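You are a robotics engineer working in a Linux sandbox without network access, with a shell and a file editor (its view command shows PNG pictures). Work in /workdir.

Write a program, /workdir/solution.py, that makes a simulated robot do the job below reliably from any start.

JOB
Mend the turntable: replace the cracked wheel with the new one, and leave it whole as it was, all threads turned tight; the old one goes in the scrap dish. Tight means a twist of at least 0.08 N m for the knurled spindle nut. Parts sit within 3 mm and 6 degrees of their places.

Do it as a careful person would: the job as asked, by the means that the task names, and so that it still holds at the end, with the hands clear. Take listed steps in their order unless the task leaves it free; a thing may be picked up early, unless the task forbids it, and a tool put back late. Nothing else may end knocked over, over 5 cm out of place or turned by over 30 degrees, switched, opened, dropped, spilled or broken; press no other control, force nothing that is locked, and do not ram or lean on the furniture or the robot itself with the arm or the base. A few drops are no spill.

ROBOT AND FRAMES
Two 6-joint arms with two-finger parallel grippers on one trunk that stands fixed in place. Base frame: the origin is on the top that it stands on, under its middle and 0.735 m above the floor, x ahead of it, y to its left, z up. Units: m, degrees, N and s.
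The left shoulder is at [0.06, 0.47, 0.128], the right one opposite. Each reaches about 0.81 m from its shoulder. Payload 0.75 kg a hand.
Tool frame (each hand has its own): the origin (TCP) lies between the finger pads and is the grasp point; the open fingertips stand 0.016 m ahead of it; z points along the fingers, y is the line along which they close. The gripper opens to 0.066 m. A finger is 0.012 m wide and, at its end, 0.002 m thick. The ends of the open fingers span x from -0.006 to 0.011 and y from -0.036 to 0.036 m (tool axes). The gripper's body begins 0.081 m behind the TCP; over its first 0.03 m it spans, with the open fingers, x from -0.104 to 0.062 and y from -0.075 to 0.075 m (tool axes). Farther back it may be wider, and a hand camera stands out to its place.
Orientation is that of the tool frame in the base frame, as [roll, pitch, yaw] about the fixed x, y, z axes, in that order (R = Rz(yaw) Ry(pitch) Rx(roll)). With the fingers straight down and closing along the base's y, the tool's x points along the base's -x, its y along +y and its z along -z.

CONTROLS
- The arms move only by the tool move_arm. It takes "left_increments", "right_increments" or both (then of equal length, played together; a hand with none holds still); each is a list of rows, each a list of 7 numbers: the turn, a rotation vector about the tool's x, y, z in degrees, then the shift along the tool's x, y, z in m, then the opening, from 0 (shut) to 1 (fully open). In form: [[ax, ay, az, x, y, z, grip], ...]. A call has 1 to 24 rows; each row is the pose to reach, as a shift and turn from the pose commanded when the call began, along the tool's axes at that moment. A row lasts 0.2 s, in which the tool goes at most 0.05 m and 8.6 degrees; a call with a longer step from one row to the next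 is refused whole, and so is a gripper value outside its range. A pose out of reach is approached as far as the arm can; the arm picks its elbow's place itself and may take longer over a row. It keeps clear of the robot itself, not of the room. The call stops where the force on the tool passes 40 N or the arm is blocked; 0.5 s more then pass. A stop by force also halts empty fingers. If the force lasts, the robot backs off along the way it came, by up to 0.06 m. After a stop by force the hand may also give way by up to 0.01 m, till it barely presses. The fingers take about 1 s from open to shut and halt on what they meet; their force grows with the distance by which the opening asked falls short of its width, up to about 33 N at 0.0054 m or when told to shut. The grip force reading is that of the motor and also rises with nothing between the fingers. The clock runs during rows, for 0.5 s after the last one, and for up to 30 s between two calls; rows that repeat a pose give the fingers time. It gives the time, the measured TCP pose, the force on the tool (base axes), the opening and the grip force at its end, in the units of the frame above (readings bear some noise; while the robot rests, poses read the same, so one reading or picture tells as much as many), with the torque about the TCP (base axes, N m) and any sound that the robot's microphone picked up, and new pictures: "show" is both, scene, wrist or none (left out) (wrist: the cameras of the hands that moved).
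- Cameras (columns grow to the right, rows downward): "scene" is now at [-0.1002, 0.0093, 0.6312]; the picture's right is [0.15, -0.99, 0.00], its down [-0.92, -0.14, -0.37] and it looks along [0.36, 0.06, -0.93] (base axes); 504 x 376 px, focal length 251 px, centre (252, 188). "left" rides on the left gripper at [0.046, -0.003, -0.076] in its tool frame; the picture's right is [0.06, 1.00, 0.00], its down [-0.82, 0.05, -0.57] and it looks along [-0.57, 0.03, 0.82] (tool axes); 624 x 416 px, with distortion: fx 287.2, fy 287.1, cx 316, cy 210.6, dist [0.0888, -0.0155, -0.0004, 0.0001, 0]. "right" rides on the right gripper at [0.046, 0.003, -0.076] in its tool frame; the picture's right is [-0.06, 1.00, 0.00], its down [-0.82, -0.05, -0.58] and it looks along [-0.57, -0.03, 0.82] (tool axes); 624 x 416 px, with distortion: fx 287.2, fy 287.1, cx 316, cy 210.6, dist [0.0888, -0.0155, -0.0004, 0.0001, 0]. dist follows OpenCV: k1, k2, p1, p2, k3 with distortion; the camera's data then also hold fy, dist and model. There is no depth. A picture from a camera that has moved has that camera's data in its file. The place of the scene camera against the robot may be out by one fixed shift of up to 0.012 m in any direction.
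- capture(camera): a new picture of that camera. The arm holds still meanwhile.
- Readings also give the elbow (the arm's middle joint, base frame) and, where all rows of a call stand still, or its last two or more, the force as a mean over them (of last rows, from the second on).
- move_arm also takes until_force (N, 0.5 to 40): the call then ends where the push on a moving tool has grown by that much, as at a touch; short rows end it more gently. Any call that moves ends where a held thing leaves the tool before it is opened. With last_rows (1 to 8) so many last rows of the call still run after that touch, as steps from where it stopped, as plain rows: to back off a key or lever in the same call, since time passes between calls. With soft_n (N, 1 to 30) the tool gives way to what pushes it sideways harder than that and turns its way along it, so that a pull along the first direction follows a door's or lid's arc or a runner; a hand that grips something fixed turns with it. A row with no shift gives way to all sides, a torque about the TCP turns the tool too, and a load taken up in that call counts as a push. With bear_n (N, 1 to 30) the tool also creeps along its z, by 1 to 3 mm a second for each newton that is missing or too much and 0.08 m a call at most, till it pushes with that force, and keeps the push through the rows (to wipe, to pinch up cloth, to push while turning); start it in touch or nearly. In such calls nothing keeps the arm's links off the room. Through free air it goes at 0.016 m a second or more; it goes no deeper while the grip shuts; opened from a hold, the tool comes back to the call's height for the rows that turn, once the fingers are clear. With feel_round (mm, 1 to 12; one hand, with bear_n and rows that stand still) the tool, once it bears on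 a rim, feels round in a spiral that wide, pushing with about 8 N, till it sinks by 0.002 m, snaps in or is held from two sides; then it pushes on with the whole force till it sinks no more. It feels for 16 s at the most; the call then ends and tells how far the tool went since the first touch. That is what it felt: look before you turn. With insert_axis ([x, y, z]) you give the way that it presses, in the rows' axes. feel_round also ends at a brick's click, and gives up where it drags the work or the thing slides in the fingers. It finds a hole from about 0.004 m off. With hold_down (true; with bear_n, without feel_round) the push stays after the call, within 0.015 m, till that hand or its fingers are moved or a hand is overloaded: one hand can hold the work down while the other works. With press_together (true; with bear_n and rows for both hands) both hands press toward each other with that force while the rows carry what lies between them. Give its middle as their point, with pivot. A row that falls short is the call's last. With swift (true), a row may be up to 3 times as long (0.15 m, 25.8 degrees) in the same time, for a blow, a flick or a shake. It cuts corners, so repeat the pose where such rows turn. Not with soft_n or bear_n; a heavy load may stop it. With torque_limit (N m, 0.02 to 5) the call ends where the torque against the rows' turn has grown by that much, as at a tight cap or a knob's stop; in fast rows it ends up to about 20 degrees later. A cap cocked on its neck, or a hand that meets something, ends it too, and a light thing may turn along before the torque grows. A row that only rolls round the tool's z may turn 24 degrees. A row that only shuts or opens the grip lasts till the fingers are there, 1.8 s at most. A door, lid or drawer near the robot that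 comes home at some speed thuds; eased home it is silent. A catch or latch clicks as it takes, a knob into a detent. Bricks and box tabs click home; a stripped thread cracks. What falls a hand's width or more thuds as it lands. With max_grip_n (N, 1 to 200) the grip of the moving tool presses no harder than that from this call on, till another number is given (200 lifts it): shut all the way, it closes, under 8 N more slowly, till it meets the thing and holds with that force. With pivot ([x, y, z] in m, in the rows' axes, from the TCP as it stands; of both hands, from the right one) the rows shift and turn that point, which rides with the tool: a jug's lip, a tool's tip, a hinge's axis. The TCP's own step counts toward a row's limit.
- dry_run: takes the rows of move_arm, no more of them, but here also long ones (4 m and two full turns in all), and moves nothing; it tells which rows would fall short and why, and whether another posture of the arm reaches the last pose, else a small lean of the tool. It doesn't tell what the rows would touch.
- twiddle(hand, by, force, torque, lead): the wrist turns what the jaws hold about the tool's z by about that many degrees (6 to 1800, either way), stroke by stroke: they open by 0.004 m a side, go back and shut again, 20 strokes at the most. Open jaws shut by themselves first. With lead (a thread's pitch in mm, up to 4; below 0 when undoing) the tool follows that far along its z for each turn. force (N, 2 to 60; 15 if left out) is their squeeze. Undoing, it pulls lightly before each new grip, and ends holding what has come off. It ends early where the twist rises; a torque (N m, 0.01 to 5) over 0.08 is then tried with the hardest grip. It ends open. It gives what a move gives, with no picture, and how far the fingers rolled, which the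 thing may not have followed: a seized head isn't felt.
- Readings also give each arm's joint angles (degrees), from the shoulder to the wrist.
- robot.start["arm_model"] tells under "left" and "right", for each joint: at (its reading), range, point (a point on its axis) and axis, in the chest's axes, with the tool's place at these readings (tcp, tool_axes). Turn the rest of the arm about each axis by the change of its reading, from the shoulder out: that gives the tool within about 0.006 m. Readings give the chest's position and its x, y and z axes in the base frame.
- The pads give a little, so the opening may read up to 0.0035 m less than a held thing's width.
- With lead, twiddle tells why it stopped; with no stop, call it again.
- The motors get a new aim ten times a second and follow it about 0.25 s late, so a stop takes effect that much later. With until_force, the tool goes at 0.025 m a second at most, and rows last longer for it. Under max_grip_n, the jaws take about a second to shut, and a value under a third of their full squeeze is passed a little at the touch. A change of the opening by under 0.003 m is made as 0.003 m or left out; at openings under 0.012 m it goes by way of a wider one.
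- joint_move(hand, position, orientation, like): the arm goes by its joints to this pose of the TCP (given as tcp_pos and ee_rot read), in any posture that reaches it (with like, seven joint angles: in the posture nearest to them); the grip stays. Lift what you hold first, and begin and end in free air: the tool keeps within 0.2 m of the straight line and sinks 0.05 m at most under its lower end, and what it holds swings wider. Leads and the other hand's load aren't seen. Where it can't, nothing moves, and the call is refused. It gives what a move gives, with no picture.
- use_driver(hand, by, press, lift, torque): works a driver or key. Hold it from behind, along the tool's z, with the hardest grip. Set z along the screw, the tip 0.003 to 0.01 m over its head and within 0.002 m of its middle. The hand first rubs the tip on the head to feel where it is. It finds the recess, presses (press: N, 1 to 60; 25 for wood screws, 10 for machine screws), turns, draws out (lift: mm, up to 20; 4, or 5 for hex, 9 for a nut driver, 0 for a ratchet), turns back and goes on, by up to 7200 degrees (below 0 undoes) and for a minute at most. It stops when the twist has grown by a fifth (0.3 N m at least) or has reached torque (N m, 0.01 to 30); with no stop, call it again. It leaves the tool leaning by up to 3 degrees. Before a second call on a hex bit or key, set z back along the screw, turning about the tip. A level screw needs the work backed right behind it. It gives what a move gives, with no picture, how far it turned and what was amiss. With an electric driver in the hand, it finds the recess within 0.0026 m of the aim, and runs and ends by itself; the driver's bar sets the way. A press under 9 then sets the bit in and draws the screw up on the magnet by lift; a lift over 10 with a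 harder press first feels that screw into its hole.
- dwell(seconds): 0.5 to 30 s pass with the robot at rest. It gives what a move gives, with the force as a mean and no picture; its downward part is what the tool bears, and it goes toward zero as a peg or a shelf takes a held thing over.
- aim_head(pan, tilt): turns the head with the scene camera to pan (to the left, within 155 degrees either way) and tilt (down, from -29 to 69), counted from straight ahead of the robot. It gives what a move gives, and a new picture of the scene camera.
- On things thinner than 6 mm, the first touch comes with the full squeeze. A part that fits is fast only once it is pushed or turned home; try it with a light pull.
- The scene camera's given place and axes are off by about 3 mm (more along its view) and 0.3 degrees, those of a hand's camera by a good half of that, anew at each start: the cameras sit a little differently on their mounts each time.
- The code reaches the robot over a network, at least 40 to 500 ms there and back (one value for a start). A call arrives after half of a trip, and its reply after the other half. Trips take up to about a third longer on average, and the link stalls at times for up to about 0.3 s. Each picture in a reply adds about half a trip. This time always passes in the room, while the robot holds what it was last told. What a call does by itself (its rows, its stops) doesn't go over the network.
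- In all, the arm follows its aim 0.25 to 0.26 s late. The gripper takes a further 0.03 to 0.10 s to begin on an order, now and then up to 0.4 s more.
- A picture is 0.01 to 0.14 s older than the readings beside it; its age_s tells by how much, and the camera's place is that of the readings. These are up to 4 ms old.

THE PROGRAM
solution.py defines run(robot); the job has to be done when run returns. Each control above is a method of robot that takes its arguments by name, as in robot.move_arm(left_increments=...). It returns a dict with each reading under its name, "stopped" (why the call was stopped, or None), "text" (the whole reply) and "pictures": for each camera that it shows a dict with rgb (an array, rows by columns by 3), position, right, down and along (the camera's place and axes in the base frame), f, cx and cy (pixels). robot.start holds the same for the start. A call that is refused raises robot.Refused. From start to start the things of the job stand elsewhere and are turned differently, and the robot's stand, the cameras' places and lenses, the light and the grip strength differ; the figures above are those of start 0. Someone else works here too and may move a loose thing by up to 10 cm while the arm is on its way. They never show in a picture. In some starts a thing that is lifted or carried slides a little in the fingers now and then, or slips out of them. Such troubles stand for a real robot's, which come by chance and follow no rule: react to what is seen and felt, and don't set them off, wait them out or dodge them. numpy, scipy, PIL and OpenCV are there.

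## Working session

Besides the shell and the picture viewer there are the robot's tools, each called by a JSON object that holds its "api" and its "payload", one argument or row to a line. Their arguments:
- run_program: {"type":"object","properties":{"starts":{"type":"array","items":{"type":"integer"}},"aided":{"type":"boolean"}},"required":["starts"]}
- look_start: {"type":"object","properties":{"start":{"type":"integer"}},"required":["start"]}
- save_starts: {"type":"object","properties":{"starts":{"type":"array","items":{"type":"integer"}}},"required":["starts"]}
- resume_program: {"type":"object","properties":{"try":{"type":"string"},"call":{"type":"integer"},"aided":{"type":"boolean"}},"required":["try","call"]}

Start 0 reads:
time_s: 0.0
left_tcp_pos: [0.3968, 0.4696, 0.2947]
left_ee_rot: [179.9, -0.5, 179.8]
left_ft_force: [-0.8, 0.3, -0.5]
left_torque: [0.01, -0.05, -0.02]
left_grip_width: 0.0659
left_grasp_force: 0.1
left_joint angles: [0.1, -2.7, 0.0, 80.4, -0.1, 102.9, -0.2]
left_elbow: [0.1059, 0.47, 0.43]
right_tcp_pos: [0.378, -0.4193, 0.2984]
right_ee_rot: [-179.7, -0.7, 180.0]
right_ft_force: [-0.7, 0.0, 0.1]
right_torque: [0.05, 0.04, -0.02]
right_grip_width: 0.0659
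right_grasp_force: 0.0
right_joint angles: [9.2, -5.2, 0.0, 82.5, -0.1, 103.4, 9.1]
right_elbow: [0.0912, -0.4651, 0.432]
chest position: [0.0001, 0.0, 0.128]
chest axes: [[1.0, -0.0002, 0.0], [0.0002, 1.0, 0.0], [0.0, 0.0, 1.0]]
head pan, tilt: [8.8, 68.6]
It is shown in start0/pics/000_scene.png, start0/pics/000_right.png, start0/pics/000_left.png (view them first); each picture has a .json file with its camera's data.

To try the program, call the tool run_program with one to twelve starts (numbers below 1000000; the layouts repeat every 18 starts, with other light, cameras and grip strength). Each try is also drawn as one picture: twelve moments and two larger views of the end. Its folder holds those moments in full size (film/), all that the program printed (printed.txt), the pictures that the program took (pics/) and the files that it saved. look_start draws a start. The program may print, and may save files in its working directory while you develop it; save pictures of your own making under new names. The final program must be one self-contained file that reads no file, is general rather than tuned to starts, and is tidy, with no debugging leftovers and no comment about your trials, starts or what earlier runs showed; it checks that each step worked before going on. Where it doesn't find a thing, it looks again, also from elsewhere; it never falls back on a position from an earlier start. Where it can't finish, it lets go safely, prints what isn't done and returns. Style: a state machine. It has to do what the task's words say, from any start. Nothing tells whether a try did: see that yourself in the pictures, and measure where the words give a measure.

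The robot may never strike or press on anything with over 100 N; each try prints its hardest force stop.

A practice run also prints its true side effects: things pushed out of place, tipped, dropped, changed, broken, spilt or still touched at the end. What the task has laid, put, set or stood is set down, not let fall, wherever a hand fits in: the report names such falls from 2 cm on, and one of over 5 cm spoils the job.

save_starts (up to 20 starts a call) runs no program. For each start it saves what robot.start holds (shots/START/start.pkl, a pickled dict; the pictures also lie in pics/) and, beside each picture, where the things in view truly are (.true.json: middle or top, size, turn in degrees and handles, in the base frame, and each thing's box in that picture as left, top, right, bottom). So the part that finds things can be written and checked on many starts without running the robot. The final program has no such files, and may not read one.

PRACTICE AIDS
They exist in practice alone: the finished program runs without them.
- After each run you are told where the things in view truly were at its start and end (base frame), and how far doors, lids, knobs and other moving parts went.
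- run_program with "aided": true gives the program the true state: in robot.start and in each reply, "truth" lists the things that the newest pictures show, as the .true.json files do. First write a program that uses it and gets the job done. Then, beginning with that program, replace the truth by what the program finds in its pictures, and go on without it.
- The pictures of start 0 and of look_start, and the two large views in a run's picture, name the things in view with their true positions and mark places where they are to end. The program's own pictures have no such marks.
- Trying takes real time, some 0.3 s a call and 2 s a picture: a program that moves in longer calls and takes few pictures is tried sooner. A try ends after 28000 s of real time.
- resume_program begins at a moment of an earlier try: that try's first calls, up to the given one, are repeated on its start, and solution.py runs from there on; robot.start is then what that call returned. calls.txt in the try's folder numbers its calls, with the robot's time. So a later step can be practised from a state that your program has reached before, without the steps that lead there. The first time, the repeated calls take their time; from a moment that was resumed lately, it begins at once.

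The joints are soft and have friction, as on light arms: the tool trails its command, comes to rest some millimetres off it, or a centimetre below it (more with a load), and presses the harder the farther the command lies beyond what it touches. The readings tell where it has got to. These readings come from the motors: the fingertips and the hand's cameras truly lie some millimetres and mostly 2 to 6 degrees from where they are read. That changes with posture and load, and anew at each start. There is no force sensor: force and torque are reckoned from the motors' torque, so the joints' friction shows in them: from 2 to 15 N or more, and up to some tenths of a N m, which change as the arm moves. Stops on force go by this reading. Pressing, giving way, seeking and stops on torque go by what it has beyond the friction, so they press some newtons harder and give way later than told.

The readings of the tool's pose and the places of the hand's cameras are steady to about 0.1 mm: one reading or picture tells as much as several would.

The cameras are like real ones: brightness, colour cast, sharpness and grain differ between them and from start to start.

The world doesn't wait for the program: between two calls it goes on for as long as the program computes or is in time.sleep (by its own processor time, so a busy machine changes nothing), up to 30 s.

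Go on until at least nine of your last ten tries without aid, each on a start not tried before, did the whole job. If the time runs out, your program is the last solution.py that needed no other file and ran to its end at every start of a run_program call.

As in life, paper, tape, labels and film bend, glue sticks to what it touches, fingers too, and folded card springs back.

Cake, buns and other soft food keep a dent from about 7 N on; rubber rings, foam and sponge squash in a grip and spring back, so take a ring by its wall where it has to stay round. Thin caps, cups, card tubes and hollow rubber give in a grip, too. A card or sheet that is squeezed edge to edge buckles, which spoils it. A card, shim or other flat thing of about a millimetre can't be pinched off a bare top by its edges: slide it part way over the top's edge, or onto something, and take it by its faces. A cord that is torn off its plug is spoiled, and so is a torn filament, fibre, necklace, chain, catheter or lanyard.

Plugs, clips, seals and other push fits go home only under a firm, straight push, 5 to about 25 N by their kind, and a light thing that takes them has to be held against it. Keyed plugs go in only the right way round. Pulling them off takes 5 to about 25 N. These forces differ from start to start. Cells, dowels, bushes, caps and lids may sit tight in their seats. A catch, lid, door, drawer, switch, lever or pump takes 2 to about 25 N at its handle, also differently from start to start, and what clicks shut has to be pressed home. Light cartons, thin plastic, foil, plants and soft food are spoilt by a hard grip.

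```bash
cd /workdir; ls -laR . | head -50; cat start0/pics/*.json; nproc; free -g; python3 -c "import cv2, scipy, numpy, sys; print(cv2.__version__, scipy.__version__, numpy.__version__, sys.version)"; pip list 2>/dev/null
```

```text
.:
total 16
drwxr-xr-x  4 agent agent 4096 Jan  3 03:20 .
drwxr-xr-x 22 root  root  4096 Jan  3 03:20 ..
drwxr-xr-x  2 agent agent 4096 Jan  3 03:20 pics
drwxr-xr-x  3 agent agent 4096 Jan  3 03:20 start0

./pics:
total 8
drwxr-xr-x 2 agent agent 4096 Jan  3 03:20 .
drwxr-xr-x 4 agent agent 4096 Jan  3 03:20 ..

./start0:
total 12
drwxr-xr-x 3 agent agent 4096 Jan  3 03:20 .
drwxr-xr-x 4 agent agent 4096 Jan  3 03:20 ..
drwxr-xr-x 2 agent agent 4096 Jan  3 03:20 pics

./start0/pics:
total 948
drwxr-xr-x 2 agent agent   4096 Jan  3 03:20 .
drwxr-xr-x 3 agent agent   4096 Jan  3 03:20 ..
-rw-r--r-- 1 agent agent    275 Jan  1  1970 000_left.json
-rw-r--r-- 1 agent agent 331967 Jan  1  1970 000_left.png
-rw-r--r-- 1 agent agent    278 Jan  1  1970 000_right.json
-rw-r--r-- 1 agent agent 313685 Jan  1  1970 000_right.png
-rw-r--r-- 1 agent agent    198 Jan  1  1970 000_scene.json
-rw-r--r-- 1 agent agent 297202 Jan  1  1970 000_scene.png
{"position": [0.3519, 0.4653, 0.372], "right": [-0.0579, 0.9983, 0.0037], "down": [0.8215, 0.0456, 0.5684], "along": [0.5673, 0.036, -0.8227], "f": 287.2, "cx": 316.0, "cy": 210.6, "fy": 287.1, "dist": [0.0888, -0.0155, -0.0004, 0.0001, 0], "model": "radial", "age_s": 0.046}{"position": [0.333, -0.4164, 0.3749], "right": [0.0573, 0.9983, -0.0037], "down": [0.8229, -0.0451, 0.5665], "along": [0.5654, -0.0355, -0.824], "f": 287.2, "cx": 316.0, "cy": 210.6, "fy": 287.1, "dist": [0.0888, -0.0155, -0.0004, 0.0001, 0], "model": "radial", "age_s": 0.038}{"position": [-0.1002, 0.0093, 0.6312], "right": [0.1534, -0.9882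, 0.0], "down": [-0.9199, -0.1428, -0.3652], "along": [0.3609, 0.056, -0.9309], "f": 251.4, "cx": 252.0, "cy": 188.0, "age_s": 0.037}2
               total        used        free      shared  buff/cache   available
Mem:               3           0           3           0           0           3
Swap:              0           0           0
4.12.0 1.16.1 2.3.5 3.13.15 (main, Aug  5 2026, 12:25:43) [GCC 15.3.0]
```

View /workdir/start0/pics/000_scene.png

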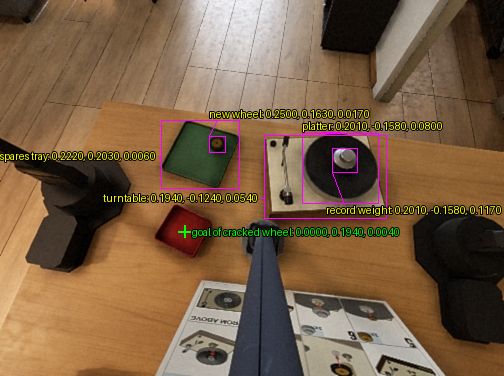

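View /workdir/start0/pics/000_right.png

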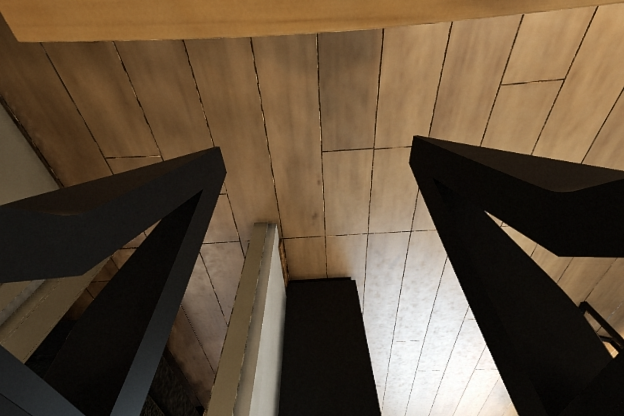

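View /workdir/start0/pics/000_left.png

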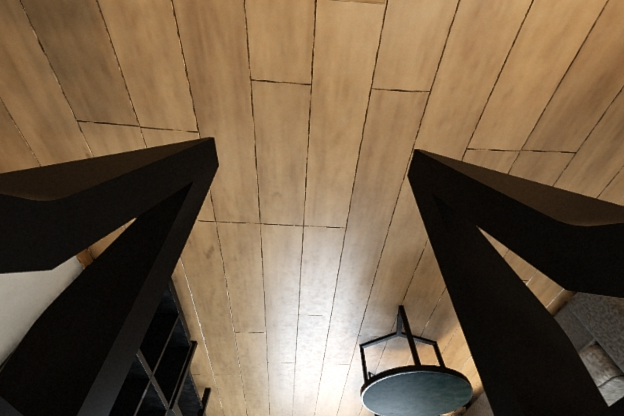

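{"api": "save_starts", "payload": {
  "starts": [0,1,2,3,4,5,6,7,8,9,10,11,12,13,14,15,16,17]
}}

```text
shots/0: start.pkl, pics/000_scene.true.json, pics/000_right.true.json, pics/000_left.true.json
shots/1: start.pkl, pics/000_scene.true.json, pics/000_right.true.json, pics/000_left.true.json
shots/2: start.pkl, pics/000_scene.true.json, pics/000_right.true.json, pics/000_left.true.json
shots/3: start.pkl, pics/000_scene.true.json, pics/000_right.true.json, pics/000_left.true.json
shots/4: start.pkl, pics/000_scene.true.json, pics/000_right.true.json, pics/000_left.true.json
shots/5: start.pkl, pics/000_scene.true.json, pics/000_right.true.json, pics/000_left.true.json
shots/6: start.pkl, pics/000_scene.true.json, pics/000_right.true.json, pics/000_left.true.json
shots/7: start.pkl, pics/000_scene.true.json, pics/000_right.true.json, pics/000_left.true.json
shots/8: start.pkl, pics/000_scene.true.json, pics/000_right.true.json, pics/000_left.true.json
shots/9: start.pkl, pics/000_scene.true.json, pics/000_right.true.json, pics/000_left.true.json
shots/10: start.pkl, pics/000_scene.true.json, pics/000_right.true.json, pics/000_left.true.json
shots/11: start.pkl, pics/000_scene.true.json, pics/000_right.true.json, pics/000_left.true.json
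shots/12: start.pkl, pics/000_scene.true.json, pics/000_right.true.json, pics/000_left.true.json
shots/13: start.pkl, pics/000_scene.true.json, pics/000_right.true.json, pics/000_left.true.json
shots/14: start.pkl, pics/000_scene.true.json, pics/000_right.true.json, pics/000_left.true.json
shots/15: start.pkl, pics/000_scene.true.json, pics/000_right.true.json, pics/000_left.true.json
shots/16: start.pkl, pics/000_scene.true.json, pics/000_right.true.json, pics/000_left.true.json
shots/17: start.pkl, pics/000_scene.true.json, pics/000_right.true.json, pics/000_left.true.json
```

{"api": "look_start", "payload": {
  "start": 1
}}

```text
time_s: 0.0
left_tcp_pos: [0.29, 0.0153, 0.2336]
left_ee_rot: [179.2, -0.4, 179.9]
left_ft_force: [1.2, -0.6, -0.4]
left_torque: [0.02, 0.0, 0.0]
left_grip_width: 0.0659
left_grasp_force: 0.0
left_joint angles: [63.2, 38.1, 0.0, 31.2, 0.0, 111.6, 63.1]
left_elbow: [0.1649, 0.2628, 0.327]
right_tcp_pos: [0.293, -0.2998, 0.3518]
right_ee_rot: [-179.6, -0.5, 179.9]
right_ft_force: [-0.1, -0.8, -0.7]
right_torque: [-0.04, 0.03, -0.05]
right_grip_width: 0.0659
right_grasp_force: 0.0
right_joint angles: [36.2, -8.4, 0.0, 75.2, 0.0, 113.8, 36.2]
right_elbow: [0.072, -0.4609, 0.4342]
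chest position: [0.0002, 0.0002, 0.128]
chest axes: [[1.0, -0.0002, 0.0], [0.0002, 1.0, 0.0], [0.0, 0.0, 1.0]]
head pan, tilt: [-6.7, 68.8]
pictures: runs/002_start1/pics/000_scene.png, runs/002_start1/pics/000_right.png, runs/002_start1/pics/000_left.png
```

```bash
cd /workdir; cat shots/0/pics/000_scene.true.json; echo; python3 -c "
import pickle,pprint
s=pickle.load(open('shots/0/start.pkl','rb'))
for k,v in s.items():
    if k=='pictures':
        for c,p in v.items(): print(c,{a:(b if a!='rgb' else b.shape) for a,b in p.items()})
    else: print(k,v)
"
cat > mont.py <<'E'
import sys,cv2,numpy as np
def mont(files,out,cols=3,scale=1):
    ims=[cv2.imread(f) if isinstance(f,str) else f for f in files]
    ims=[cv2.resize(i,None,fx=scale,fy=scale,interpolation=cv2.INTER_CUBIC if scale>1 else cv2.INTER_AREA) for i in ims]
    h=max(i.shape[0] for i in ims);w=max(i.shape[1] for i in ims)
    rows=(len(ims)+cols-1)//cols
    M=np.zeros((rows*h,cols*w,3),np.uint8)
    for k,i in enumerate(ims):
        M[k//cols*h:k//cols*h+i.shape[0],k%cols*w:k%cols*w+i.shape[1]]=i
    cv2.imwrite(out,M)
if __name__=='__main__':
    mont(sys.argv[4:],sys.argv[1],int(sys.argv[2]),float(sys.argv[3]))
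E
mkdir -p v; python3 mont.py v/a.png 3 1 shots/{0,1,2,3,4,5,6,7,8}/pics/000_scene.png;python3 mont.py v/b.png 3 1 shots/{9,10,11,12,13,14,15,16,17}/pics/000_scene.png
```

```text
{"time_s": 0.0, "things": [{"name": "turntable", "centre": [0.194, -0.124, 0.054], "size": [0.28, 0.21, 0.108], "yaw": 102.0, "tilt": 0, "foot_top_z": [0.0, 0.108], "box": [264, 135, 386, 218]}, {"name": "new wheel", "centre": [0.25, 0.163, 0.017], "size": [0.044, 0.044, 0.009], "yaw": 80.0, "tilt": 0, "foot_top_z": [0.012, 0.021], "box": [209, 136, 225, 152]}, {"name": "platter", "centre": [0.201, -0.158, 0.08], "size": [0.176, 0.176, 0.04], "yaw": 102.0, "tilt": 0, "foot_top_z": [0.06, 0.1], "box": [302, 133, 378, 203]}, {"name": "record weight", "centre": [0.201, -0.158, 0.117], "size": [0.052, 0.052, 0.034], "yaw": 102.0, "tilt": 0, "foot_top_z": [0.1, 0.134], "box": [332, 148, 357, 172]}, {"name": "turntable scrap", "top": [0.0, 0.194, 0.004], "size": [0.104, 0.094], "yaw": 73.0}, {"name": "spares tray", "centre": [0.222, 0.203, 0.006], "size": [0.17, 0.17, 0.012], "yaw": 80.0, "tilt": 0, "foot_top_z": [0.0, 0.012], "box": [161, 120, 239, 188]}]}
stopped None
text time_s: 0.0
left_tcp_pos: [0.3968, 0.4696, 0.2947]
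left_ee_rot: [179.9, -0.5, 179.8]
left_ft_force: [-0.8, 0.3, -0.5]
left_torque: [0.01, -0.05, -0.02]
left_grip_width: 0.0659
left_grasp_force: 0.1
left_joint angles: [0.1, -2.7, 0.0, 80.4, -0.1, 102.9, -0.2]
left_elbow: [0.1059, 0.47, 0.43]
right_tcp_pos: [0.378, -0.4193, 0.2984]
right_ee_rot: [-179.7, -0.7, 180.0]
right_ft_force: [-0.7, 0.0, 0.1]
right_torque: [0.05, 0.04, -0.02]
right_grip_width: 0.0659
right_grasp_force: 0.0
right_joint angles: [9.2, -5.2, 0.0, 82.5, -0.1, 103.4, 9.1]
right_elbow: [0.0912, -0.4651, 0.432]
chest position: [0.0001, 0.0, 0.128]
chest axes: [[1.0, -0.0002, 0.0], [0.0002, 1.0, 0.0], [0.0, 0.0, 1.0]]
head pan, tilt: [8.8, 68.6]
time_s 0.0
left_tcp_pos [0.3968, 0.4696, 0.2947]
left_ee_rot [179.9, -0.5, 179.8]
left_ft_force [-0.8, 0.3, -0.5]
left_torque [0.01, -0.05, -0.02]
left_grip_width 0.0659
left_grasp_force 0.1
left_joint angles [0.1, -2.7, 0.0, 80.4, -0.1, 102.9, -0.2]
left_elbow [0.1059, 0.47, 0.43]
right_tcp_pos [0.378, -0.4193, 0.2984]
right_ee_rot [-179.7, -0.7, 180.0]
right_ft_force [-0.7, 0.0, 0.1]
right_torque [0.05, 0.04, -0.02]
right_grip_width 0.0659
right_grasp_force 0.0
right_joint angles [9.2, -5.2, 0.0, 82.5, -0.1, 103.4, 9.1]
right_elbow [0.0912, -0.4651, 0.432]
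chest position [0.0001, 0.0, 0.128]
chest axes [[1.0, -0.0002, 0.0], [0.0002, 1.0, 0.0], [0.0, 0.0, 1.0]]
head pan, tilt [8.8, 68.6]
scene {'position': array([-0.1002,  0.0093,  0.6312]), 'right': array([ 0.1534, -0.9882,  0.    ]), 'down': array([-0.9199, -0.1428, -0.3652]), 'along': array([ 0.3609,  0.056 , -0.9309]), 'f': 251.4, 'cx': 252.0, 'cy': 188.0, 'age_s': 0.037, 'rgb': (376, 504, 3)}
right {'position': array([ 0.333 , -0.4164,  0.3749]), 'right': array([ 0.0573,  0.9983, -0.0037]), 'down': array([ 0.8229, -0.0451,  0.5665]), 'along': array([ 0.5654, -0.0355, -0.824 ]), 'f': 287.2, 'cx': 316.0, 'cy': 210.6, 'fy': 287.1, 'dist': array([ 0.0888, -0.0155, -0.0004,  0.0001,  0.    ]), 'model': 'radial', 'age_s': 0.038, 'rgb': (416, 624, 3)}
left {'position': array([0.3519, 0.4653, 0.372 ]), 'right': array([-0.0579,  0.9983,  0.0037]), 'down': array([0.8215, 0.0456, 0.5684]), 'along': array([ 0.5673,  0.036 , -0.8227]), 'f': 287.2, 'cx': 316.0, 'cy': 210.6, 'fy': 287.1, 'dist': array([ 0.0888, -0.0155, -0.0004,  0.0001,  0.    ]), 'model': 'radial', 'age_s': 0.046, 'rgb': (416, 624, 3)}
arm_model {'left': {'at': [0.12, -2.69, 0.0, 80.39, -0.12, 102.86, -0.15], 'range': [[-175.0, 175.0], [-104.0, 70.0], [0.0, 0.0], [2.0, 178.0], [-175.0, 175.0], [-105.0, 126.0], [-175.0, 175.0]], 'point': [[0.06, 0.47, -0.048], [0.06, 0.47, 0.0], [0.06, 0.47, 0.0], [0.1054, 0.4699, 0.3025], [0.3008, 0.4695, 0.3451], [0.3985, 0.4693, 0.3664], [0.3975, 0.4695, 0.2617]], 'axis': [[0.0, 0.0, -1.0], [0.0022, 1.0, 0.0], [0.0, 0.0, 0.0], [0.0022, 1.0, 0.0], [-0.977, 0.0021, -0.213], [0.0017, 1.0, 0.002], [0.0098, -0.002, 1.0]], 'slides': [False, False, False, False, False, False, False], 'tcp': [0.3967, 0.4697, 0.1667], 'tool_axes': [[-1.0, 0.0036, 0.009], [0.0036, 1.0, 0.002], [-0.009, 0.002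, -1.0]]}, 'right': {'at': [9.18, -5.22, 0.0, 82.54, -0.14, 103.42, 9.06], 'range': [[-175.0, 175.0], [-104.0, 70.0], [0.0, 0.0], [2.0, 178.0], [-175.0, 175.0], [-105.0, 126.0], [-175.0, 175.0]], 'point': [[0.06, -0.47, -0.048], [0.06, -0.47, 0.0], [0.06, -0.47, 0.0], [0.0916, -0.4649, 0.3042], [0.2842, -0.4338, 0.3481], [0.3805, -0.4182, 0.3701], [0.3792, -0.4187, 0.2653]], 'axis': [[0.0, 0.0, 1.0], [-0.1595, 0.9872, 0.0], [0.0, 0.0, 0.0], [-0.1595, 0.9872, 0.0], [0.9631, 0.1556, 0.2196], [-0.159, 0.9873, -0.0024], [-0.0123, -0.0045, -0.9999]], 'slides': [False, False, False, False, False, False, False], 'tcp': [0.3781, -0.4191, 0.1704], 'tool_axes': [[-0.9999, -0.0007, 0.0115], [-0.0008, 1.0, -0.0044], [-0.0115, -0.0045, -0.9999]]}}
```

View /workdir/v/a.png

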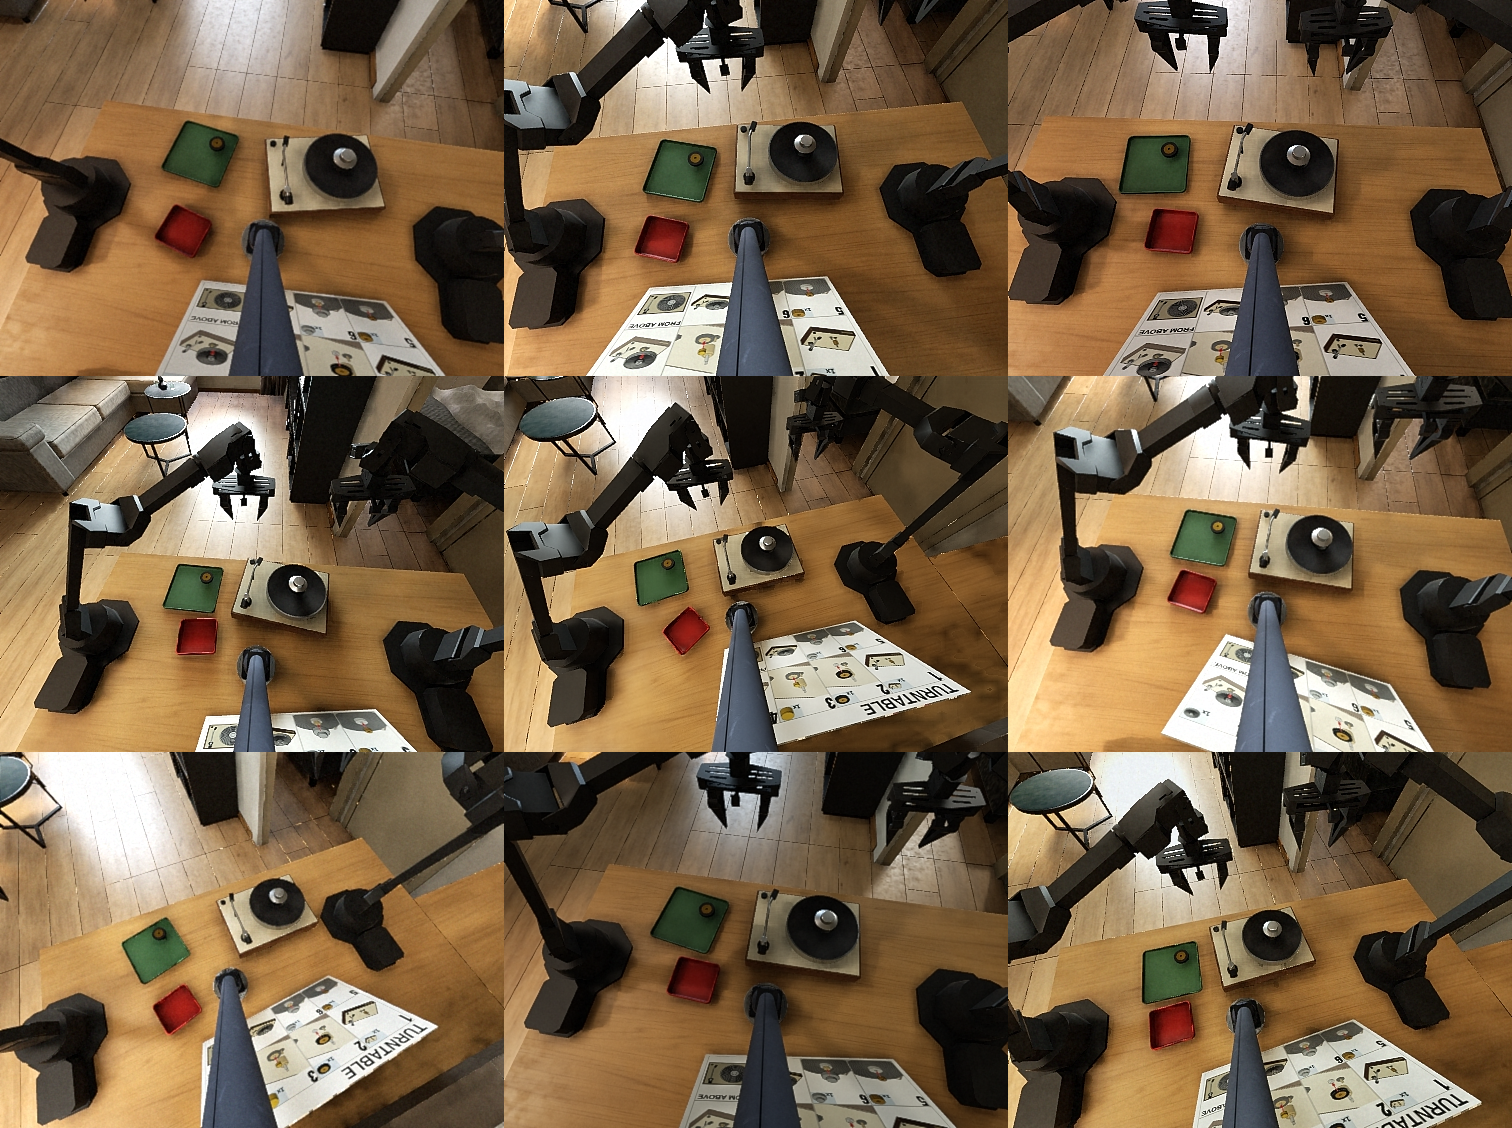

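View /workdir/v/b.png

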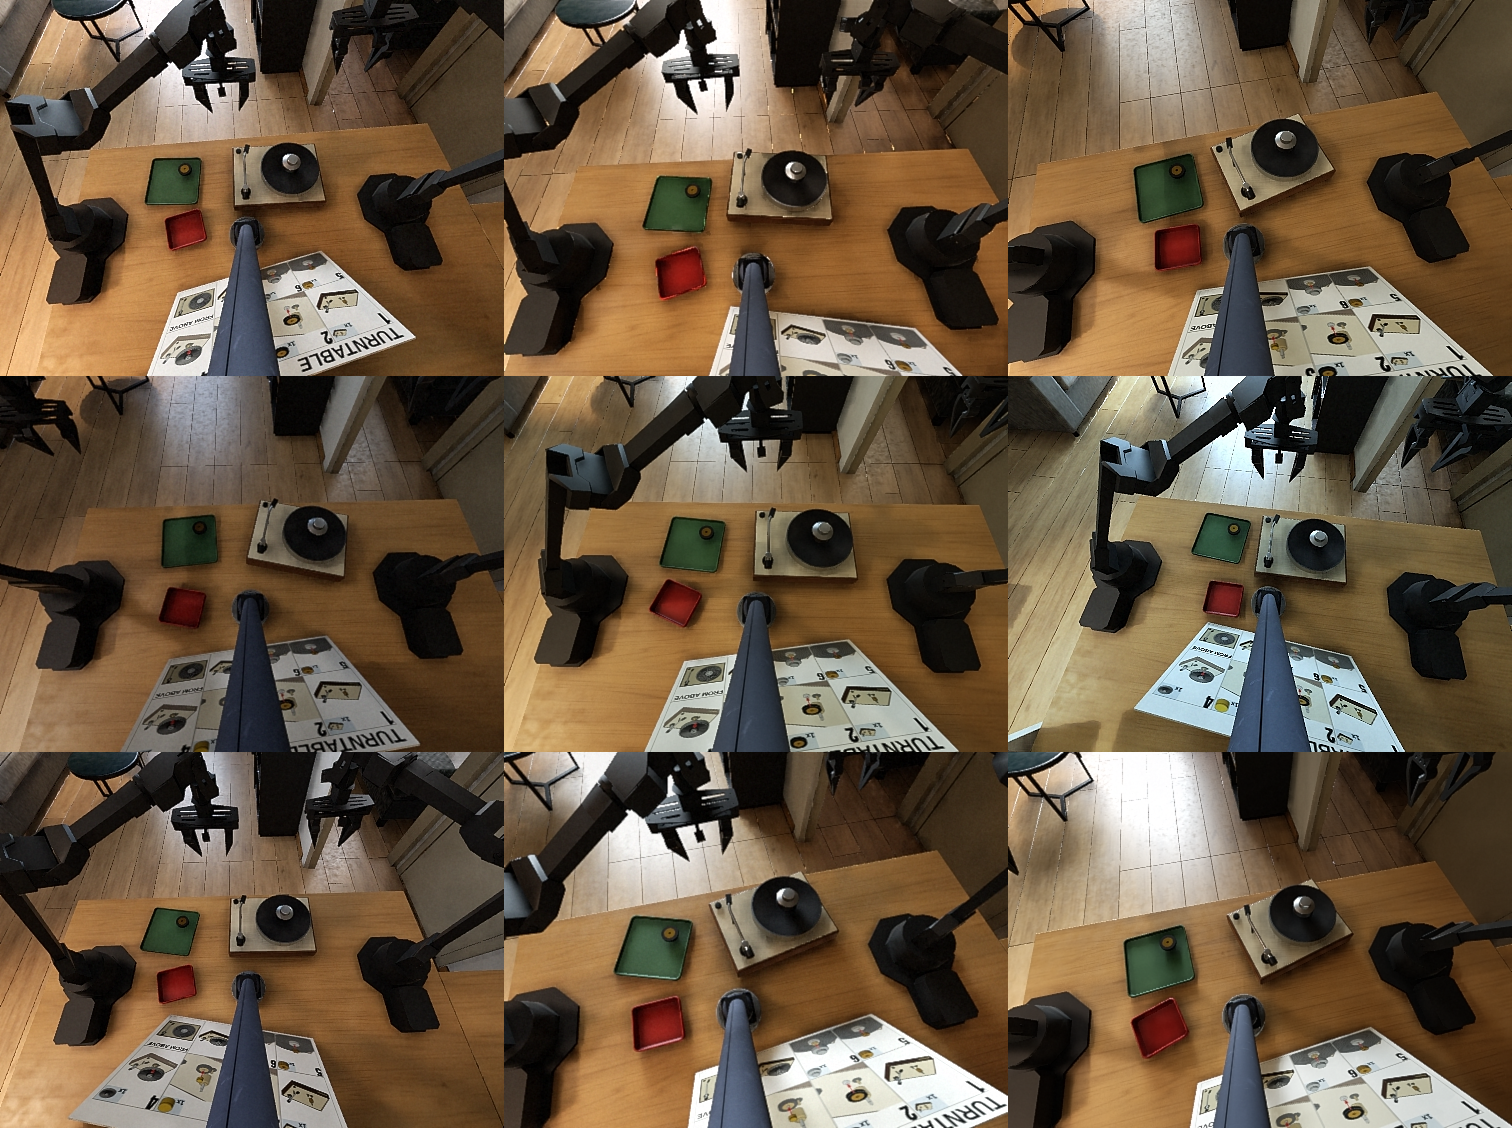

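```bash
cd /workdir; python3 -c "
import json,pickle
for s in range(18):
    t=json.load(open(f'shots/{s}/pics/000_scene.true.json'))
    st=pickle.load(open(f'shots/{s}/start.pkl','rb'))
    print(s,' | '.join(f\"{x['name'][:12]} {x.get('centre',x.get('top'))} {x['yaw']}\" for x in t['things']))
    p=st['pictures']
    print('    ',st['left_tcp_pos'],st['right_tcp_pos'],st['head pan, tilt'],p['scene']['position'],p['scene']['f'],p['left']['f'],p['left']['rgb'].shape,p['scene']['rgb'].shape, st['arm_model']['left']['point'][0],st['arm_model']['right']['point'][0],st['chest position'])
names=set()
for s in range(18):
  for c in ['scene','left','right']:
    t=json.load(open(f'shots/{s}/pics/000_{c}.true.json'))
    for x in t['things']: names.add((x['name'],tuple(x['size'])))
print(sorted(names))
"
```

```text
0 turntable [0.194, -0.124, 0.054] 102.0 | new wheel [0.25, 0.163, 0.017] 80.0 | platter [0.201, -0.158, 0.08] 102.0 | record weigh [0.201, -0.158, 0.117] 102.0 | turntable sc [0.0, 0.194, 0.004] 73.0 | spares tray [0.222, 0.203, 0.006] 80.0
     [0.3968, 0.4696, 0.2947] [0.378, -0.4193, 0.2984] [8.8, 68.6] [-0.1002  0.0093  0.6312] 251.4 287.2 (416, 624, 3) (376, 504, 3) [0.06, 0.47, -0.048] [0.06, -0.47, -0.048] [0.0001, 0.0, 0.128]
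1 turntable [0.2, -0.124, 0.054] 83.0 | new wheel [0.242, 0.125, 0.017] 73.0 | platter [0.196, -0.159, 0.08] 83.0 | record weigh [0.196, -0.159, 0.117] 83.0 | turntable sc [0.03, 0.214, 0.004] 72.0 | spares tray [0.219, 0.169, 0.006] 73.0 | scrap dish [0.03, 0.214, 0.011] 72.0
     [0.29, 0.0153, 0.2336] [0.293, -0.2998, 0.3518] [-6.7, 68.8] [-0.1001 -0.007   0.631 ] 244.9 287.2 (416, 624, 3) (376, 504, 3) [0.06, 0.47, -0.048] [0.06, -0.47, -0.048] [0.0002, 0.0002, 0.128]
2 turntable [0.192, -0.041, 0.054] 83.0 | new wheel [0.248, 0.254, 0.017] 93.0 | platter [0.188, -0.076, 0.08] 83.0 | record weigh [0.188, -0.076, 0.117] 83.0 | turntable sc [0.031, 0.213, 0.004] 87.0 | spares tray [0.211, 0.287, 0.006] 93.0 | scrap dish [0.031, 0.213, 0.011] 87.0
     [0.3227, 0.1465, 0.2348] [0.3278, -0.1344, 0.2352] [2.3, 68.3] [-0.0991  0.0025  0.6314] 261.2 287.2 (416, 624, 3) (376, 504, 3) [0.06, 0.47, -0.048] [0.06, -0.47, -0.048] [-0.0, 0.0, 0.1281]
3 turntable [0.213, -0.07, 0.054] 81.0 | new wheel [0.264, 0.187, 0.017] 88.0 | platter [0.208, -0.104, 0.08] 81.0 | record weigh [0.208, -0.104, 0.117] 81.0 | turntable sc [0.069, 0.175, 0.004] 96.0 | spares tray [0.23, 0.223, 0.006] 88.0 | scrap dish [0.069, 0.175, 0.011] 96.0
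     [0.3497, 0.0576, 0.2344] [0.2855, -0.2093, 0.2858] [4.3, 56.4] [-0.0829  0.0059  0.646 ] 207.4 287.2 (416, 624, 3) (376, 504, 3) [0.06, 0.47, -0.048] [0.06, -0.47, -0.048] [0.0001, -0.0001, 0.1281]
4 turntable [0.189, -0.1, 0.054] 89.0 | new wheel [0.257, 0.21, 0.017] 94.0 | platter [0.188, -0.135, 0.08] 89.0 | record weigh [0.188, -0.135, 0.117] 89.0 | turntable sc [0.016, 0.174, 0.004] 121.0 | spares tray [0.22, 0.243, 0.006] 94.0 | scrap dish [0.016, 0.174, 0.011] 121.0
     [0.2902, 0.0163, 0.2342] [0.3951, -0.3152, 0.2358] [-15.6, 65.4] [-0.0971 -0.0175  0.6347] 187.9 287.2 (416, 624, 3) (376, 504, 3) [0.06, 0.47, -0.048] [0.06, -0.47, -0.048] [-0.0001, -0.0001, 0.1278]
5 turntable [0.186, -0.088, 0.054] 85.0 | new wheel [0.247, 0.17, 0.017] 84.0 | platter [0.183, -0.123, 0.08] 85.0 | record weigh [0.183, -0.123, 0.117] 85.0 | turntable sc [0.042, 0.209, 0.004] 77.0 | spares tray [0.216, 0.208, 0.006] 84.0 | scrap dish [0.042, 0.209, 0.011] 77.0
     [0.2886, 0.0284, 0.2341] [0.2816, -0.2158, 0.2959] [5.4, 68.8] [-0.1     0.0056  0.631 ] 228.3 287.2 (416, 624, 3) (376, 504, 3) [0.06, 0.47, -0.048] [0.06, -0.47, -0.048] [0.0001, -0.0, 0.1279]
6 turntable [0.175, -0.192, 0.054] 91.0 | new wheel [0.251, 0.159, 0.017] 103.0 | platter [0.176, -0.227, 0.08] 91.0 | record weigh [0.176, -0.227, 0.117] 91.0 | turntable sc [0.002, 0.167, 0.004] 104.0 | spares tray [0.209, 0.185, 0.006] 103.0
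     [0.3956, 0.4694, 0.2045] [0.3352, -0.4105, 0.3292] [-23.2, 68.8] [-0.1046 -0.0237  0.631 ] 198.9 287.2 (416, 624, 3) (376, 504, 3) [0.06, 0.47, -0.048] [0.06, -0.47, -0.048] [-0.0002, 0.0002, 0.1279]
7 turntable [0.197, -0.076, 0.054] 90.0 | new wheel [0.236, 0.196, 0.017] 80.0 | platter [0.197, -0.111, 0.08] 90.0 | record weigh [0.197, -0.111, 0.117] 90.0 | turntable sc [0.038, 0.183, 0.004] 86.0 | spares tray [0.207, 0.237, 0.006] 80.0 | scrap dish [0.038, 0.183, 0.011] 86.0
     [0.3396, 0.103, 0.2339] [0.3435, -0.2396, 0.2361] [8.6, 66.6] [-0.0972  0.0094  0.6334] 251.7 287.2 (416, 624, 3) (376, 504, 3) [0.06, 0.47, -0.048] [0.06, -0.47, -0.048] [0.0002, -0.0001, 0.128]
8 turntable [0.197, -0.088, 0.054] 93.0 | new wheel [0.227, 0.156, 0.017] 90.0 | platter [0.198, -0.123, 0.08] 93.0 | record weigh [0.198, -0.123, 0.117] 93.0 | turntable sc [0.034, 0.197, 0.004] 93.0 | spares tray [0.192, 0.191, 0.006] 90.0 | scrap dish [0.034, 0.197, 0.011] 93.0
     [0.2888, 0.0311, 0.2345] [0.2729, -0.2265, 0.3209] [-14.1, 62.0] [-0.0922 -0.017   0.6387] 215.2 287.2 (416, 624, 3) (376, 504, 3) [0.06, 0.47, -0.048] [0.06, -0.47, -0.048] [-0.0, 0.0, 0.1277]
9 turntable [0.18, -0.11, 0.054] 88.0 | new wheel [0.238, 0.19, 0.017] 86.0 | platter [0.179, -0.145, 0.08] 88.0 | record weigh [0.179, -0.145, 0.117] 88.0 | turntable sc [0.036, 0.183, 0.004] 102.0 | spares tray [0.205, 0.228, 0.006] 86.0 | scrap dish [0.036, 0.183, 0.011] 102.0
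     [0.2897, 0.0252, 0.2344] [0.3149, -0.2752, 0.3006] [-5.2, 68.0] [-0.0989 -0.0055  0.6317] 202.8 287.2 (416, 624, 3) (376, 504, 3) [0.06, 0.47, -0.048] [0.06, -0.47, -0.048] [-0.0, -0.0002, 0.1281]
10 turntable [0.236, -0.084, 0.054] 84.0 | new wheel [0.242, 0.166, 0.017] 84.0 | platter [0.232, -0.119, 0.08] 84.0 | record weigh [0.232, -0.119, 0.117] 84.0 | turntable sc [0.018, 0.18, 0.004] 105.0 | spares tray [0.211, 0.205, 0.006] 84.0 | scrap dish [0.018, 0.18, 0.011] 105.0
     [0.3461, 0.0766, 0.2345] [0.3479, -0.2331, 0.2363] [-2.9, 61.5] [-0.0894 -0.0036  0.6393] 237.0 287.2 (416, 624, 3) (376, 504, 3) [0.06, 0.47, -0.048] [0.06, -0.47, -0.048] [-0.0002, -0.0, 0.1281]
11 turntable [0.206, -0.117, 0.054] 102.0 | new wheel [0.242, 0.143, 0.017] 94.0 | platter [0.214, -0.152, 0.08] 102.0 | record weigh [0.214, -0.152, 0.117] 102.0 | turntable sc [0.033, 0.161, 0.004] 87.0 | spares tray [0.205, 0.176, 0.006] 94.0
     [0.3957, 0.4693, 0.2326] [0.3674, -0.4161, 0.2367] [-12.4, 68.0] [-0.1001 -0.0131  0.6317] 241.9 287.2 (416, 624, 3) (376, 504, 3) [0.06, 0.47, -0.048] [0.06, -0.47, -0.048] [0.0001, 0.0, 0.1279]
12 turntable [0.206, -0.15, 0.054] 76.0 | new wheel [0.262, 0.154, 0.017] 95.0 | platter [0.198, -0.184, 0.08] 76.0 | record weigh [0.198, -0.184, 0.117] 76.0 | turntable sc [0.013, 0.187, 0.004] 79.0 | spares tray [0.224, 0.186, 0.006] 95.0
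     [0.3957, 0.4694, 0.2039] [0.3044, -0.333, 0.3608] [-1.8, 68.8] [-0.0998 -0.0019  0.631 ] 217.6 287.2 (416, 624, 3) (376, 504, 3) [0.06, 0.47, -0.048] [0.06, -0.47, -0.048] [0.0003, 0.0, 0.1281]
13 turntable [0.191, -0.13, 0.054] 89.0 | new wheel [0.237, 0.153, 0.017] 84.0 | platter [0.19, -0.165, 0.08] 89.0 | record weigh [0.19, -0.165, 0.117] 89.0 | turntable sc [0.025, 0.216, 0.004] 67.0 | spares tray [0.206, 0.192, 0.006] 84.0 | scrap dish [0.025, 0.216, 0.011] 67.0
     [0.2909, 0.0053, 0.2364] [0.3543, -0.4533, 0.2717] [0.6, 68.8] [-0.0997  0.0007  0.631 ] 227.8 287.2 (416, 624, 3) (376, 504, 3) [0.06, 0.47, -0.048] [0.06, -0.47, -0.048] [0.0001, 0.0002, 0.1281]
14 turntable [0.188, -0.086, 0.054] 90.0 | new wheel [0.246, 0.147, 0.017] 84.0 | platter [0.188, -0.121, 0.08] 90.0 | record weigh [0.188, -0.121, 0.117] 90.0 | turntable sc [0.002, 0.136, 0.004] 89.0 | spares tray [0.215, 0.186, 0.006] 84.0 | scrap dish [0.002, 0.136, 0.011] 89.0
     [0.2898, 0.0141, 0.2342] [0.3001, -0.292, 0.2988] [7.1, 68.8] [-0.1002  0.0075  0.631 ] 198.9 287.2 (416, 624, 3) (376, 504, 3) [0.06, 0.47, -0.048] [0.06, -0.47, -0.048] [0.0001, 0.0001, 0.1281]
15 turntable [0.208, -0.082, 0.054] 89.0 | new wheel [0.242, 0.226, 0.017] 81.0 | platter [0.207, -0.117, 0.08] 89.0 | record weigh [0.207, -0.117, 0.117] 89.0 | turntable sc [0.025, 0.224, 0.004] 103.0 | spares tray [0.213, 0.267, 0.006] 81.0 | scrap dish [0.025, 0.224, 0.011] 103.0
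     [0.3426, 0.0905, 0.2353] [0.3561, -0.2196, 0.2359] [-2.2, 66.8] [-0.0969 -0.0024  0.6331] 194.0 287.2 (416, 624, 3) (376, 504, 3) [0.06, 0.47, -0.048] [0.06, -0.47, -0.048] [-0.0001, 0.0001, 0.128]
16 turntable [0.212, -0.131, 0.054] 100.0 | new wheel [0.239, 0.138, 0.017] 72.0 | platter [0.218, -0.166, 0.08] 100.0 | record weigh [0.218, -0.166, 0.117] 100.0 | turntable sc [0.019, 0.185, 0.004] 92.0 | spares tray [0.217, 0.183, 0.006] 72.0 | scrap dish [0.019, 0.185, 0.011] 92.0
     [0.291, 0.007, 0.2375] [0.4144, -0.3509, 0.236] [-12.8, 65.7] [-0.0968 -0.0143  0.6344] 254.1 287.2 (416, 624, 3) (376, 504, 3) [0.06, 0.47, -0.048] [0.06, -0.47, -0.048] [0.0, 0.0001, 0.1279]
17 turntable [0.207, -0.165, 0.054] 104.0 | new wheel [0.239, 0.166, 0.017] 95.0 | platter [0.216, -0.199, 0.08] 104.0 | record weigh [0.216, -0.199, 0.117] 104.0 | turntable sc [0.022, 0.199, 0.004] 108.0 | spares tray [0.201, 0.198, 0.006] 95.0
     [0.3952, 0.4707, 0.2041] [0.2678, -0.4168, 0.337] [-12.3, 64.6] [-0.0952 -0.0141  0.6356] 246.5 287.2 (416, 624, 3) (376, 504, 3) [0.06, 0.47, -0.048] [0.06, -0.47, -0.048] [-0.0, -0.0001, 0.1279]
[('new wheel', (0.044, 0.044, 0.009)), ('platter', (0.176, 0.176, 0.04)), ('record weight', (0.052, 0.052, 0.034)), ('scrap dish', (0.11, 0.1, 0.022)), ('spares tray', (0.17, 0.17, 0.012)), ('turntable', (0.28, 0.21, 0.108)), ('turntable scrap', (0.104, 0.094))]
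```

```bash
cd /workdir; cat > lib0.py <<'E'
import numpy as np, cv2, pickle, math
from scipy.spatial.transform import Rotation as Rot
def Rm(rpy): return Rot.from_euler('xyz',rpy,degrees=True).as_matrix()
def rpy(R): return Rot.from_matrix(R).as_euler('xyz',degrees=True)
DOWN=np.diag([-1.,1,-1])
def Rz(a): return Rot.from_euler('z',a,degrees=True).as_matrix()
def Ry(a): return Rot.from_euler('y',a,degrees=True).as_matrix()
def Rx(a): return Rot.from_euler('x',a,degrees=True).as_matrix()
class A:
    def __init__(s,robot):
        s.r=robot; s.last=robot.start; s.log=[]; s.grip={'left':1,'right':1}
        s.cmd={h:s.pose(h) for h in ('left','right')}
    def pose(s,h): return np.array(s.last[h+'_tcp_pos']),Rm(s.last[h+'_ee_rot'])
    def note(s,tag,r,h=None):
        s.last={**s.last,**r}
        s.log.append((tag,r,dict(s.cmd)))
        if h:
            p,R=s.pose(h); cp,cR=s.cmd[h]
            print(tag,h,'t',r.get('time_s'),'pos',p,'err',np.round((p-cp)*1000,1),'rerr',np.round(Rot.from_matrix(R@cR.T).as_rotvec(degrees=True),1),'F',r.get(h+'_ft_force'),'T',r.get(h+'_torque'),'w',r.get(h+'_grip_width'),r.get(h+'_grasp_force'),'q',r.get(h+'_joint angles'),'stop',r.get('stopped'))
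    def go(s,h,p=None,R=None,grip=None,step=0.03,astep=7,hold=0,tag='go',**kw):
        p0,R0=s.cmd[h]
        p=p0 if p is None else np.array(p,float); R=R0 if R is None else R
        if grip is not None: s.grip[h]=grip
        rv=Rot.from_matrix(R0.T@R).as_rotvec(degrees=True)
        n=max(1,int(np.ceil(max(np.linalg.norm(p-p0)/step,np.linalg.norm(rv)/astep))))
        poses=[(p0+(p-p0)*k/n,R0@Rot.from_rotvec(rv*k/n,degrees=True).as_matrix()) for k in range(1,n+1)]
        poses+=[poses[-1]]*hold
        while poses:
            ch,poses=poses[:24],poses[24:]
            p0,R0=s.cmd[h]
            rows=[[*map(float,Rot.from_matrix(R0.T@Rk).as_rotvec(degrees=True)),*map(float,R0.T@(pk-p0)),float(s.grip[h])] for pk,Rk in ch]
            r=s.r.move_arm(**{h+'_increments':rows},**kw)
            s.cmd[h]=ch[-1]
            s.note(tag,r,h)
            if r['stopped']:
                print(r['text']); s.cmd[h]=s.pose(h); break
        return r
    def cap(s,c,tag='cap'):
        r=s.r.capture(camera=c); s.note(tag,r); return r['pictures'][c]
    def save(s,n='log.pkl'): pickle.dump(s.log,open(n,'wb'))
E
cat > e1.py <<'E'
def run(robot):
    a=A(robot)
    print(robot.start.get('truth'))
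    for pan,tilt in [(150,65),(-150,65),(-110,69),(110,69)]:
        r=robot.aim_head(pan=pan,tilt=tilt); a.note('head',r)
    print(r['text'])
    r=robot.aim_head(pan=0,tilt=69); a.note('head',r)
    a.go('right',[0.26,-0.158,0.26],DOWN); r=robot.capture(camera='right'); print(r.keys(), r['text'],r.get('truth'))
    a.go('right',[0.26,-0.158,0.18],DOWN); a.cap('right')
    a.go('right',[0.26,-0.158,0.26],DOWN)
    a.go('right',[0.2,-0.28,0.2],Rz(-70)@DOWN); a.cap('right')
    a.go('right',[0.2,-0.28,0.12],Rz(-70)@DOWN); a.cap('right')
    a.go('right',[0.2,-0.28,0.25],Rz(-70)@DOWN)
    a.go('left',[0.28,0.17,0.2],DOWN); a.cap('left')
    a.go('left',[0.26,0.165,0.07],DOWN); a.cap('left')
    a.go('left',[0.26,0.165,0.25],DOWN)
    a.go('right',[0.2,-0.2,0.25],DOWN)
    a.go('right',[-0.15,-0.15,0.2],DOWN); a.cap('right')
    a.go('right',[-0.15,-0.15,0.12],DOWN); a.cap('right')
    a.save()
E
cat lib0.py e1.py > solution.py
```

```text
(no output)
```

{"api": "run_program", "payload": {
  "starts": [0],
  "aided": true
}}

```text
start 0: the program ran to its end; ended at 45 s after 25 calls; force stops 1, the hardest at 40 N; side effects: none; picture: runs/003_start0/film.png
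truly, at the start (base frame, m): turntable middle [0.194, -0.124, 0.054], turned 102.0 degrees; new wheel middle [0.25, 0.163, 0.017], turned 80.0 degrees; platter middle [0.201, -0.158, 0.08], turned 102.0 degrees; record weight middle [0.201, -0.158, 0.117], turned 102.0 degrees; turntable scrap top [0.0, 0.194, 0.004], turned 73.0 degrees; spares tray middle [0.222, 0.203, 0.006], turned 80.0 degrees
truly, at the end (base frame, m): turntable middle [0.194, -0.124, 0.054], turned 102.0 degrees; new wheel middle [0.25, 0.163, 0.017], turned 80.0 degrees; platter middle [0.201, -0.158, 0.08], turned 102.0 degrees; record weight middle [0.201, -0.158, 0.117], turned 102.0 degrees; turntable scrap top [0.0, 0.194, 0.004], turned 73.0 degrees; turntable leaflet middle [-0.196, -0.088, 0.133], turned 92.0 degrees; spares tray middle [0.222, 0.203, 0.006], turned 80.0 degrees; scrap dish middle [0.0, 0.194, 0.011], turned 73.0 degrees
9.0 pos [ 0.1997 -0.2795  0.2429] err [-0.3  0.5 -7.1] rerr [-1.3  0.2 -0.2] F [-0.3, -2.0, -8.5] T [0.17, -0.23, -0.02] w 0.0659 0.0 q [54.3, -22.5, 0.0, 109.7, -0.7, 93.9, 124.5] stop None
go left t 32.3 pos [0.2785 0.1739 0.2004] err [-1.5  3.9  0.4] rerr [ 0.8 -0.1  0. ] F [-7.2, 11.4, -3.9] T [0.29, 0.3, -0.02] w 0.0659 0.0 q [53.8, 2.3, 0.0, 92.6, -0.5, 85.8, 53.8] stop None
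go left t 34.4 pos [0.2621 0.1662 0.0747] err [2.1 1.2 4.7] rerr [ 0.4 -0.6  0.1] F [0.7, 0.2, 6.0] T [0.29, 0.29, 0.0] w 0.0659 0.1 q [56.7, 8.0, 0.0, 110.3, -0.8, 61.7, 57.2] stop None
go left t 36.7 pos [0.2629 0.1644 0.2376] err [  2.9  -0.6 -12.4] rerr [2.1 0.4 0.2] F [1.4, -1.3, -7.6] T [-0.3, -0.18, 0.01] w 0.0659 0.0 q [56.9, 2.8, 0.0, 84.8, -0.8, 94.4, 57.0] stop None
go right t 39.6 pos [ 0.1988 -0.2034  0.2485] err [-1.2 -3.4 -1.5] rerr [-0.6 -0.5 -0.6] F [-5.6, -10.1, -7.8] T [-0.32, 0.11, 0.0] w 0.0659 0.0 q [62.9, -10.9, 0.0, 98.2, -0.7, 93.1, 63.4] stop None
go right t 42.8 pos [-0.1441 -0.1541  0.1922] err [ 5.9 -4.1 -7.8] rerr [-0.7 -1.5  0.3] F [8.9, -11.5, -5.6] T [-0.17, -0.22, 0.04] w 0.0659 0.0 q [123.3, 4.5, 0.0, 91.4, -0.8, 85.5, 123.1] stop None
go right t 44.6 pos [-0.1466 -0.1507  0.1473] err [ 3.4 -0.7 27.3] rerr [-0.5 -1.4  0.4] F [4.7, -5.3, -7.5] T [0.21, 0.29, -0.02] w 0.0659 0.1 q [123.3, 6.5, 0.0, 97.4, -0.8, 77.2, 123.1] stop stopped in row 3 (right hand): the force on the tool passed its limit at 40 N (the readings are from after the stop); the commanded pose is now the measured one
time_s: 44.6
left_tcp_pos: [0.2625, 0.1642, 0.2394]
left_ee_rot: [177.9, -0.4, -179.8]
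left_ft_force: [1.0, -1.3, 1.3]
left_torque: [0.28, 0.04, 0.03]
left_grip_width: 0.0659
left_grasp_force: 0.1
left_joint angles: [56.9, 2.8, 0.0, 84.5, -0.8, 94.7, 57.0]
left_elbow: [0.1001, 0.4079, 0.4251]
right_tcp_pos: [-0.1466, -0.1507, 0.1473]
right_ee_rot: [-179.5, 1.4, -179.6]
right_ft_force: [4.7, -5.3, -7.5]
right_torque: [0.21, 0.29, -0.02]
right_grip_width: 0.0659
right_grasp_force: 0.1
right_joint angles: [123.3, 6.5, 0.0, 97.4, -0.8, 77.2, 123.1]
right_elbow: [0.0088, -0.392, 0.4192]
right joints allow a turn about the tool's z of: [50.0, -290.0]
chest position: [0.0001, 0.0, 0.128]
chest axes: [[1.0, 0.0, 0.0], [0.0, 1.0, 0.0], [0.0, 0.0, 1.0]]
head pan, tilt: [0.0, 68.8]
stops so far: 1, the hardest at 40 N
stopped in row 3 (right hand): the force on the tool passed its limit at 40 N (the readings are from after the stop); the commanded pose is now the measured one
```

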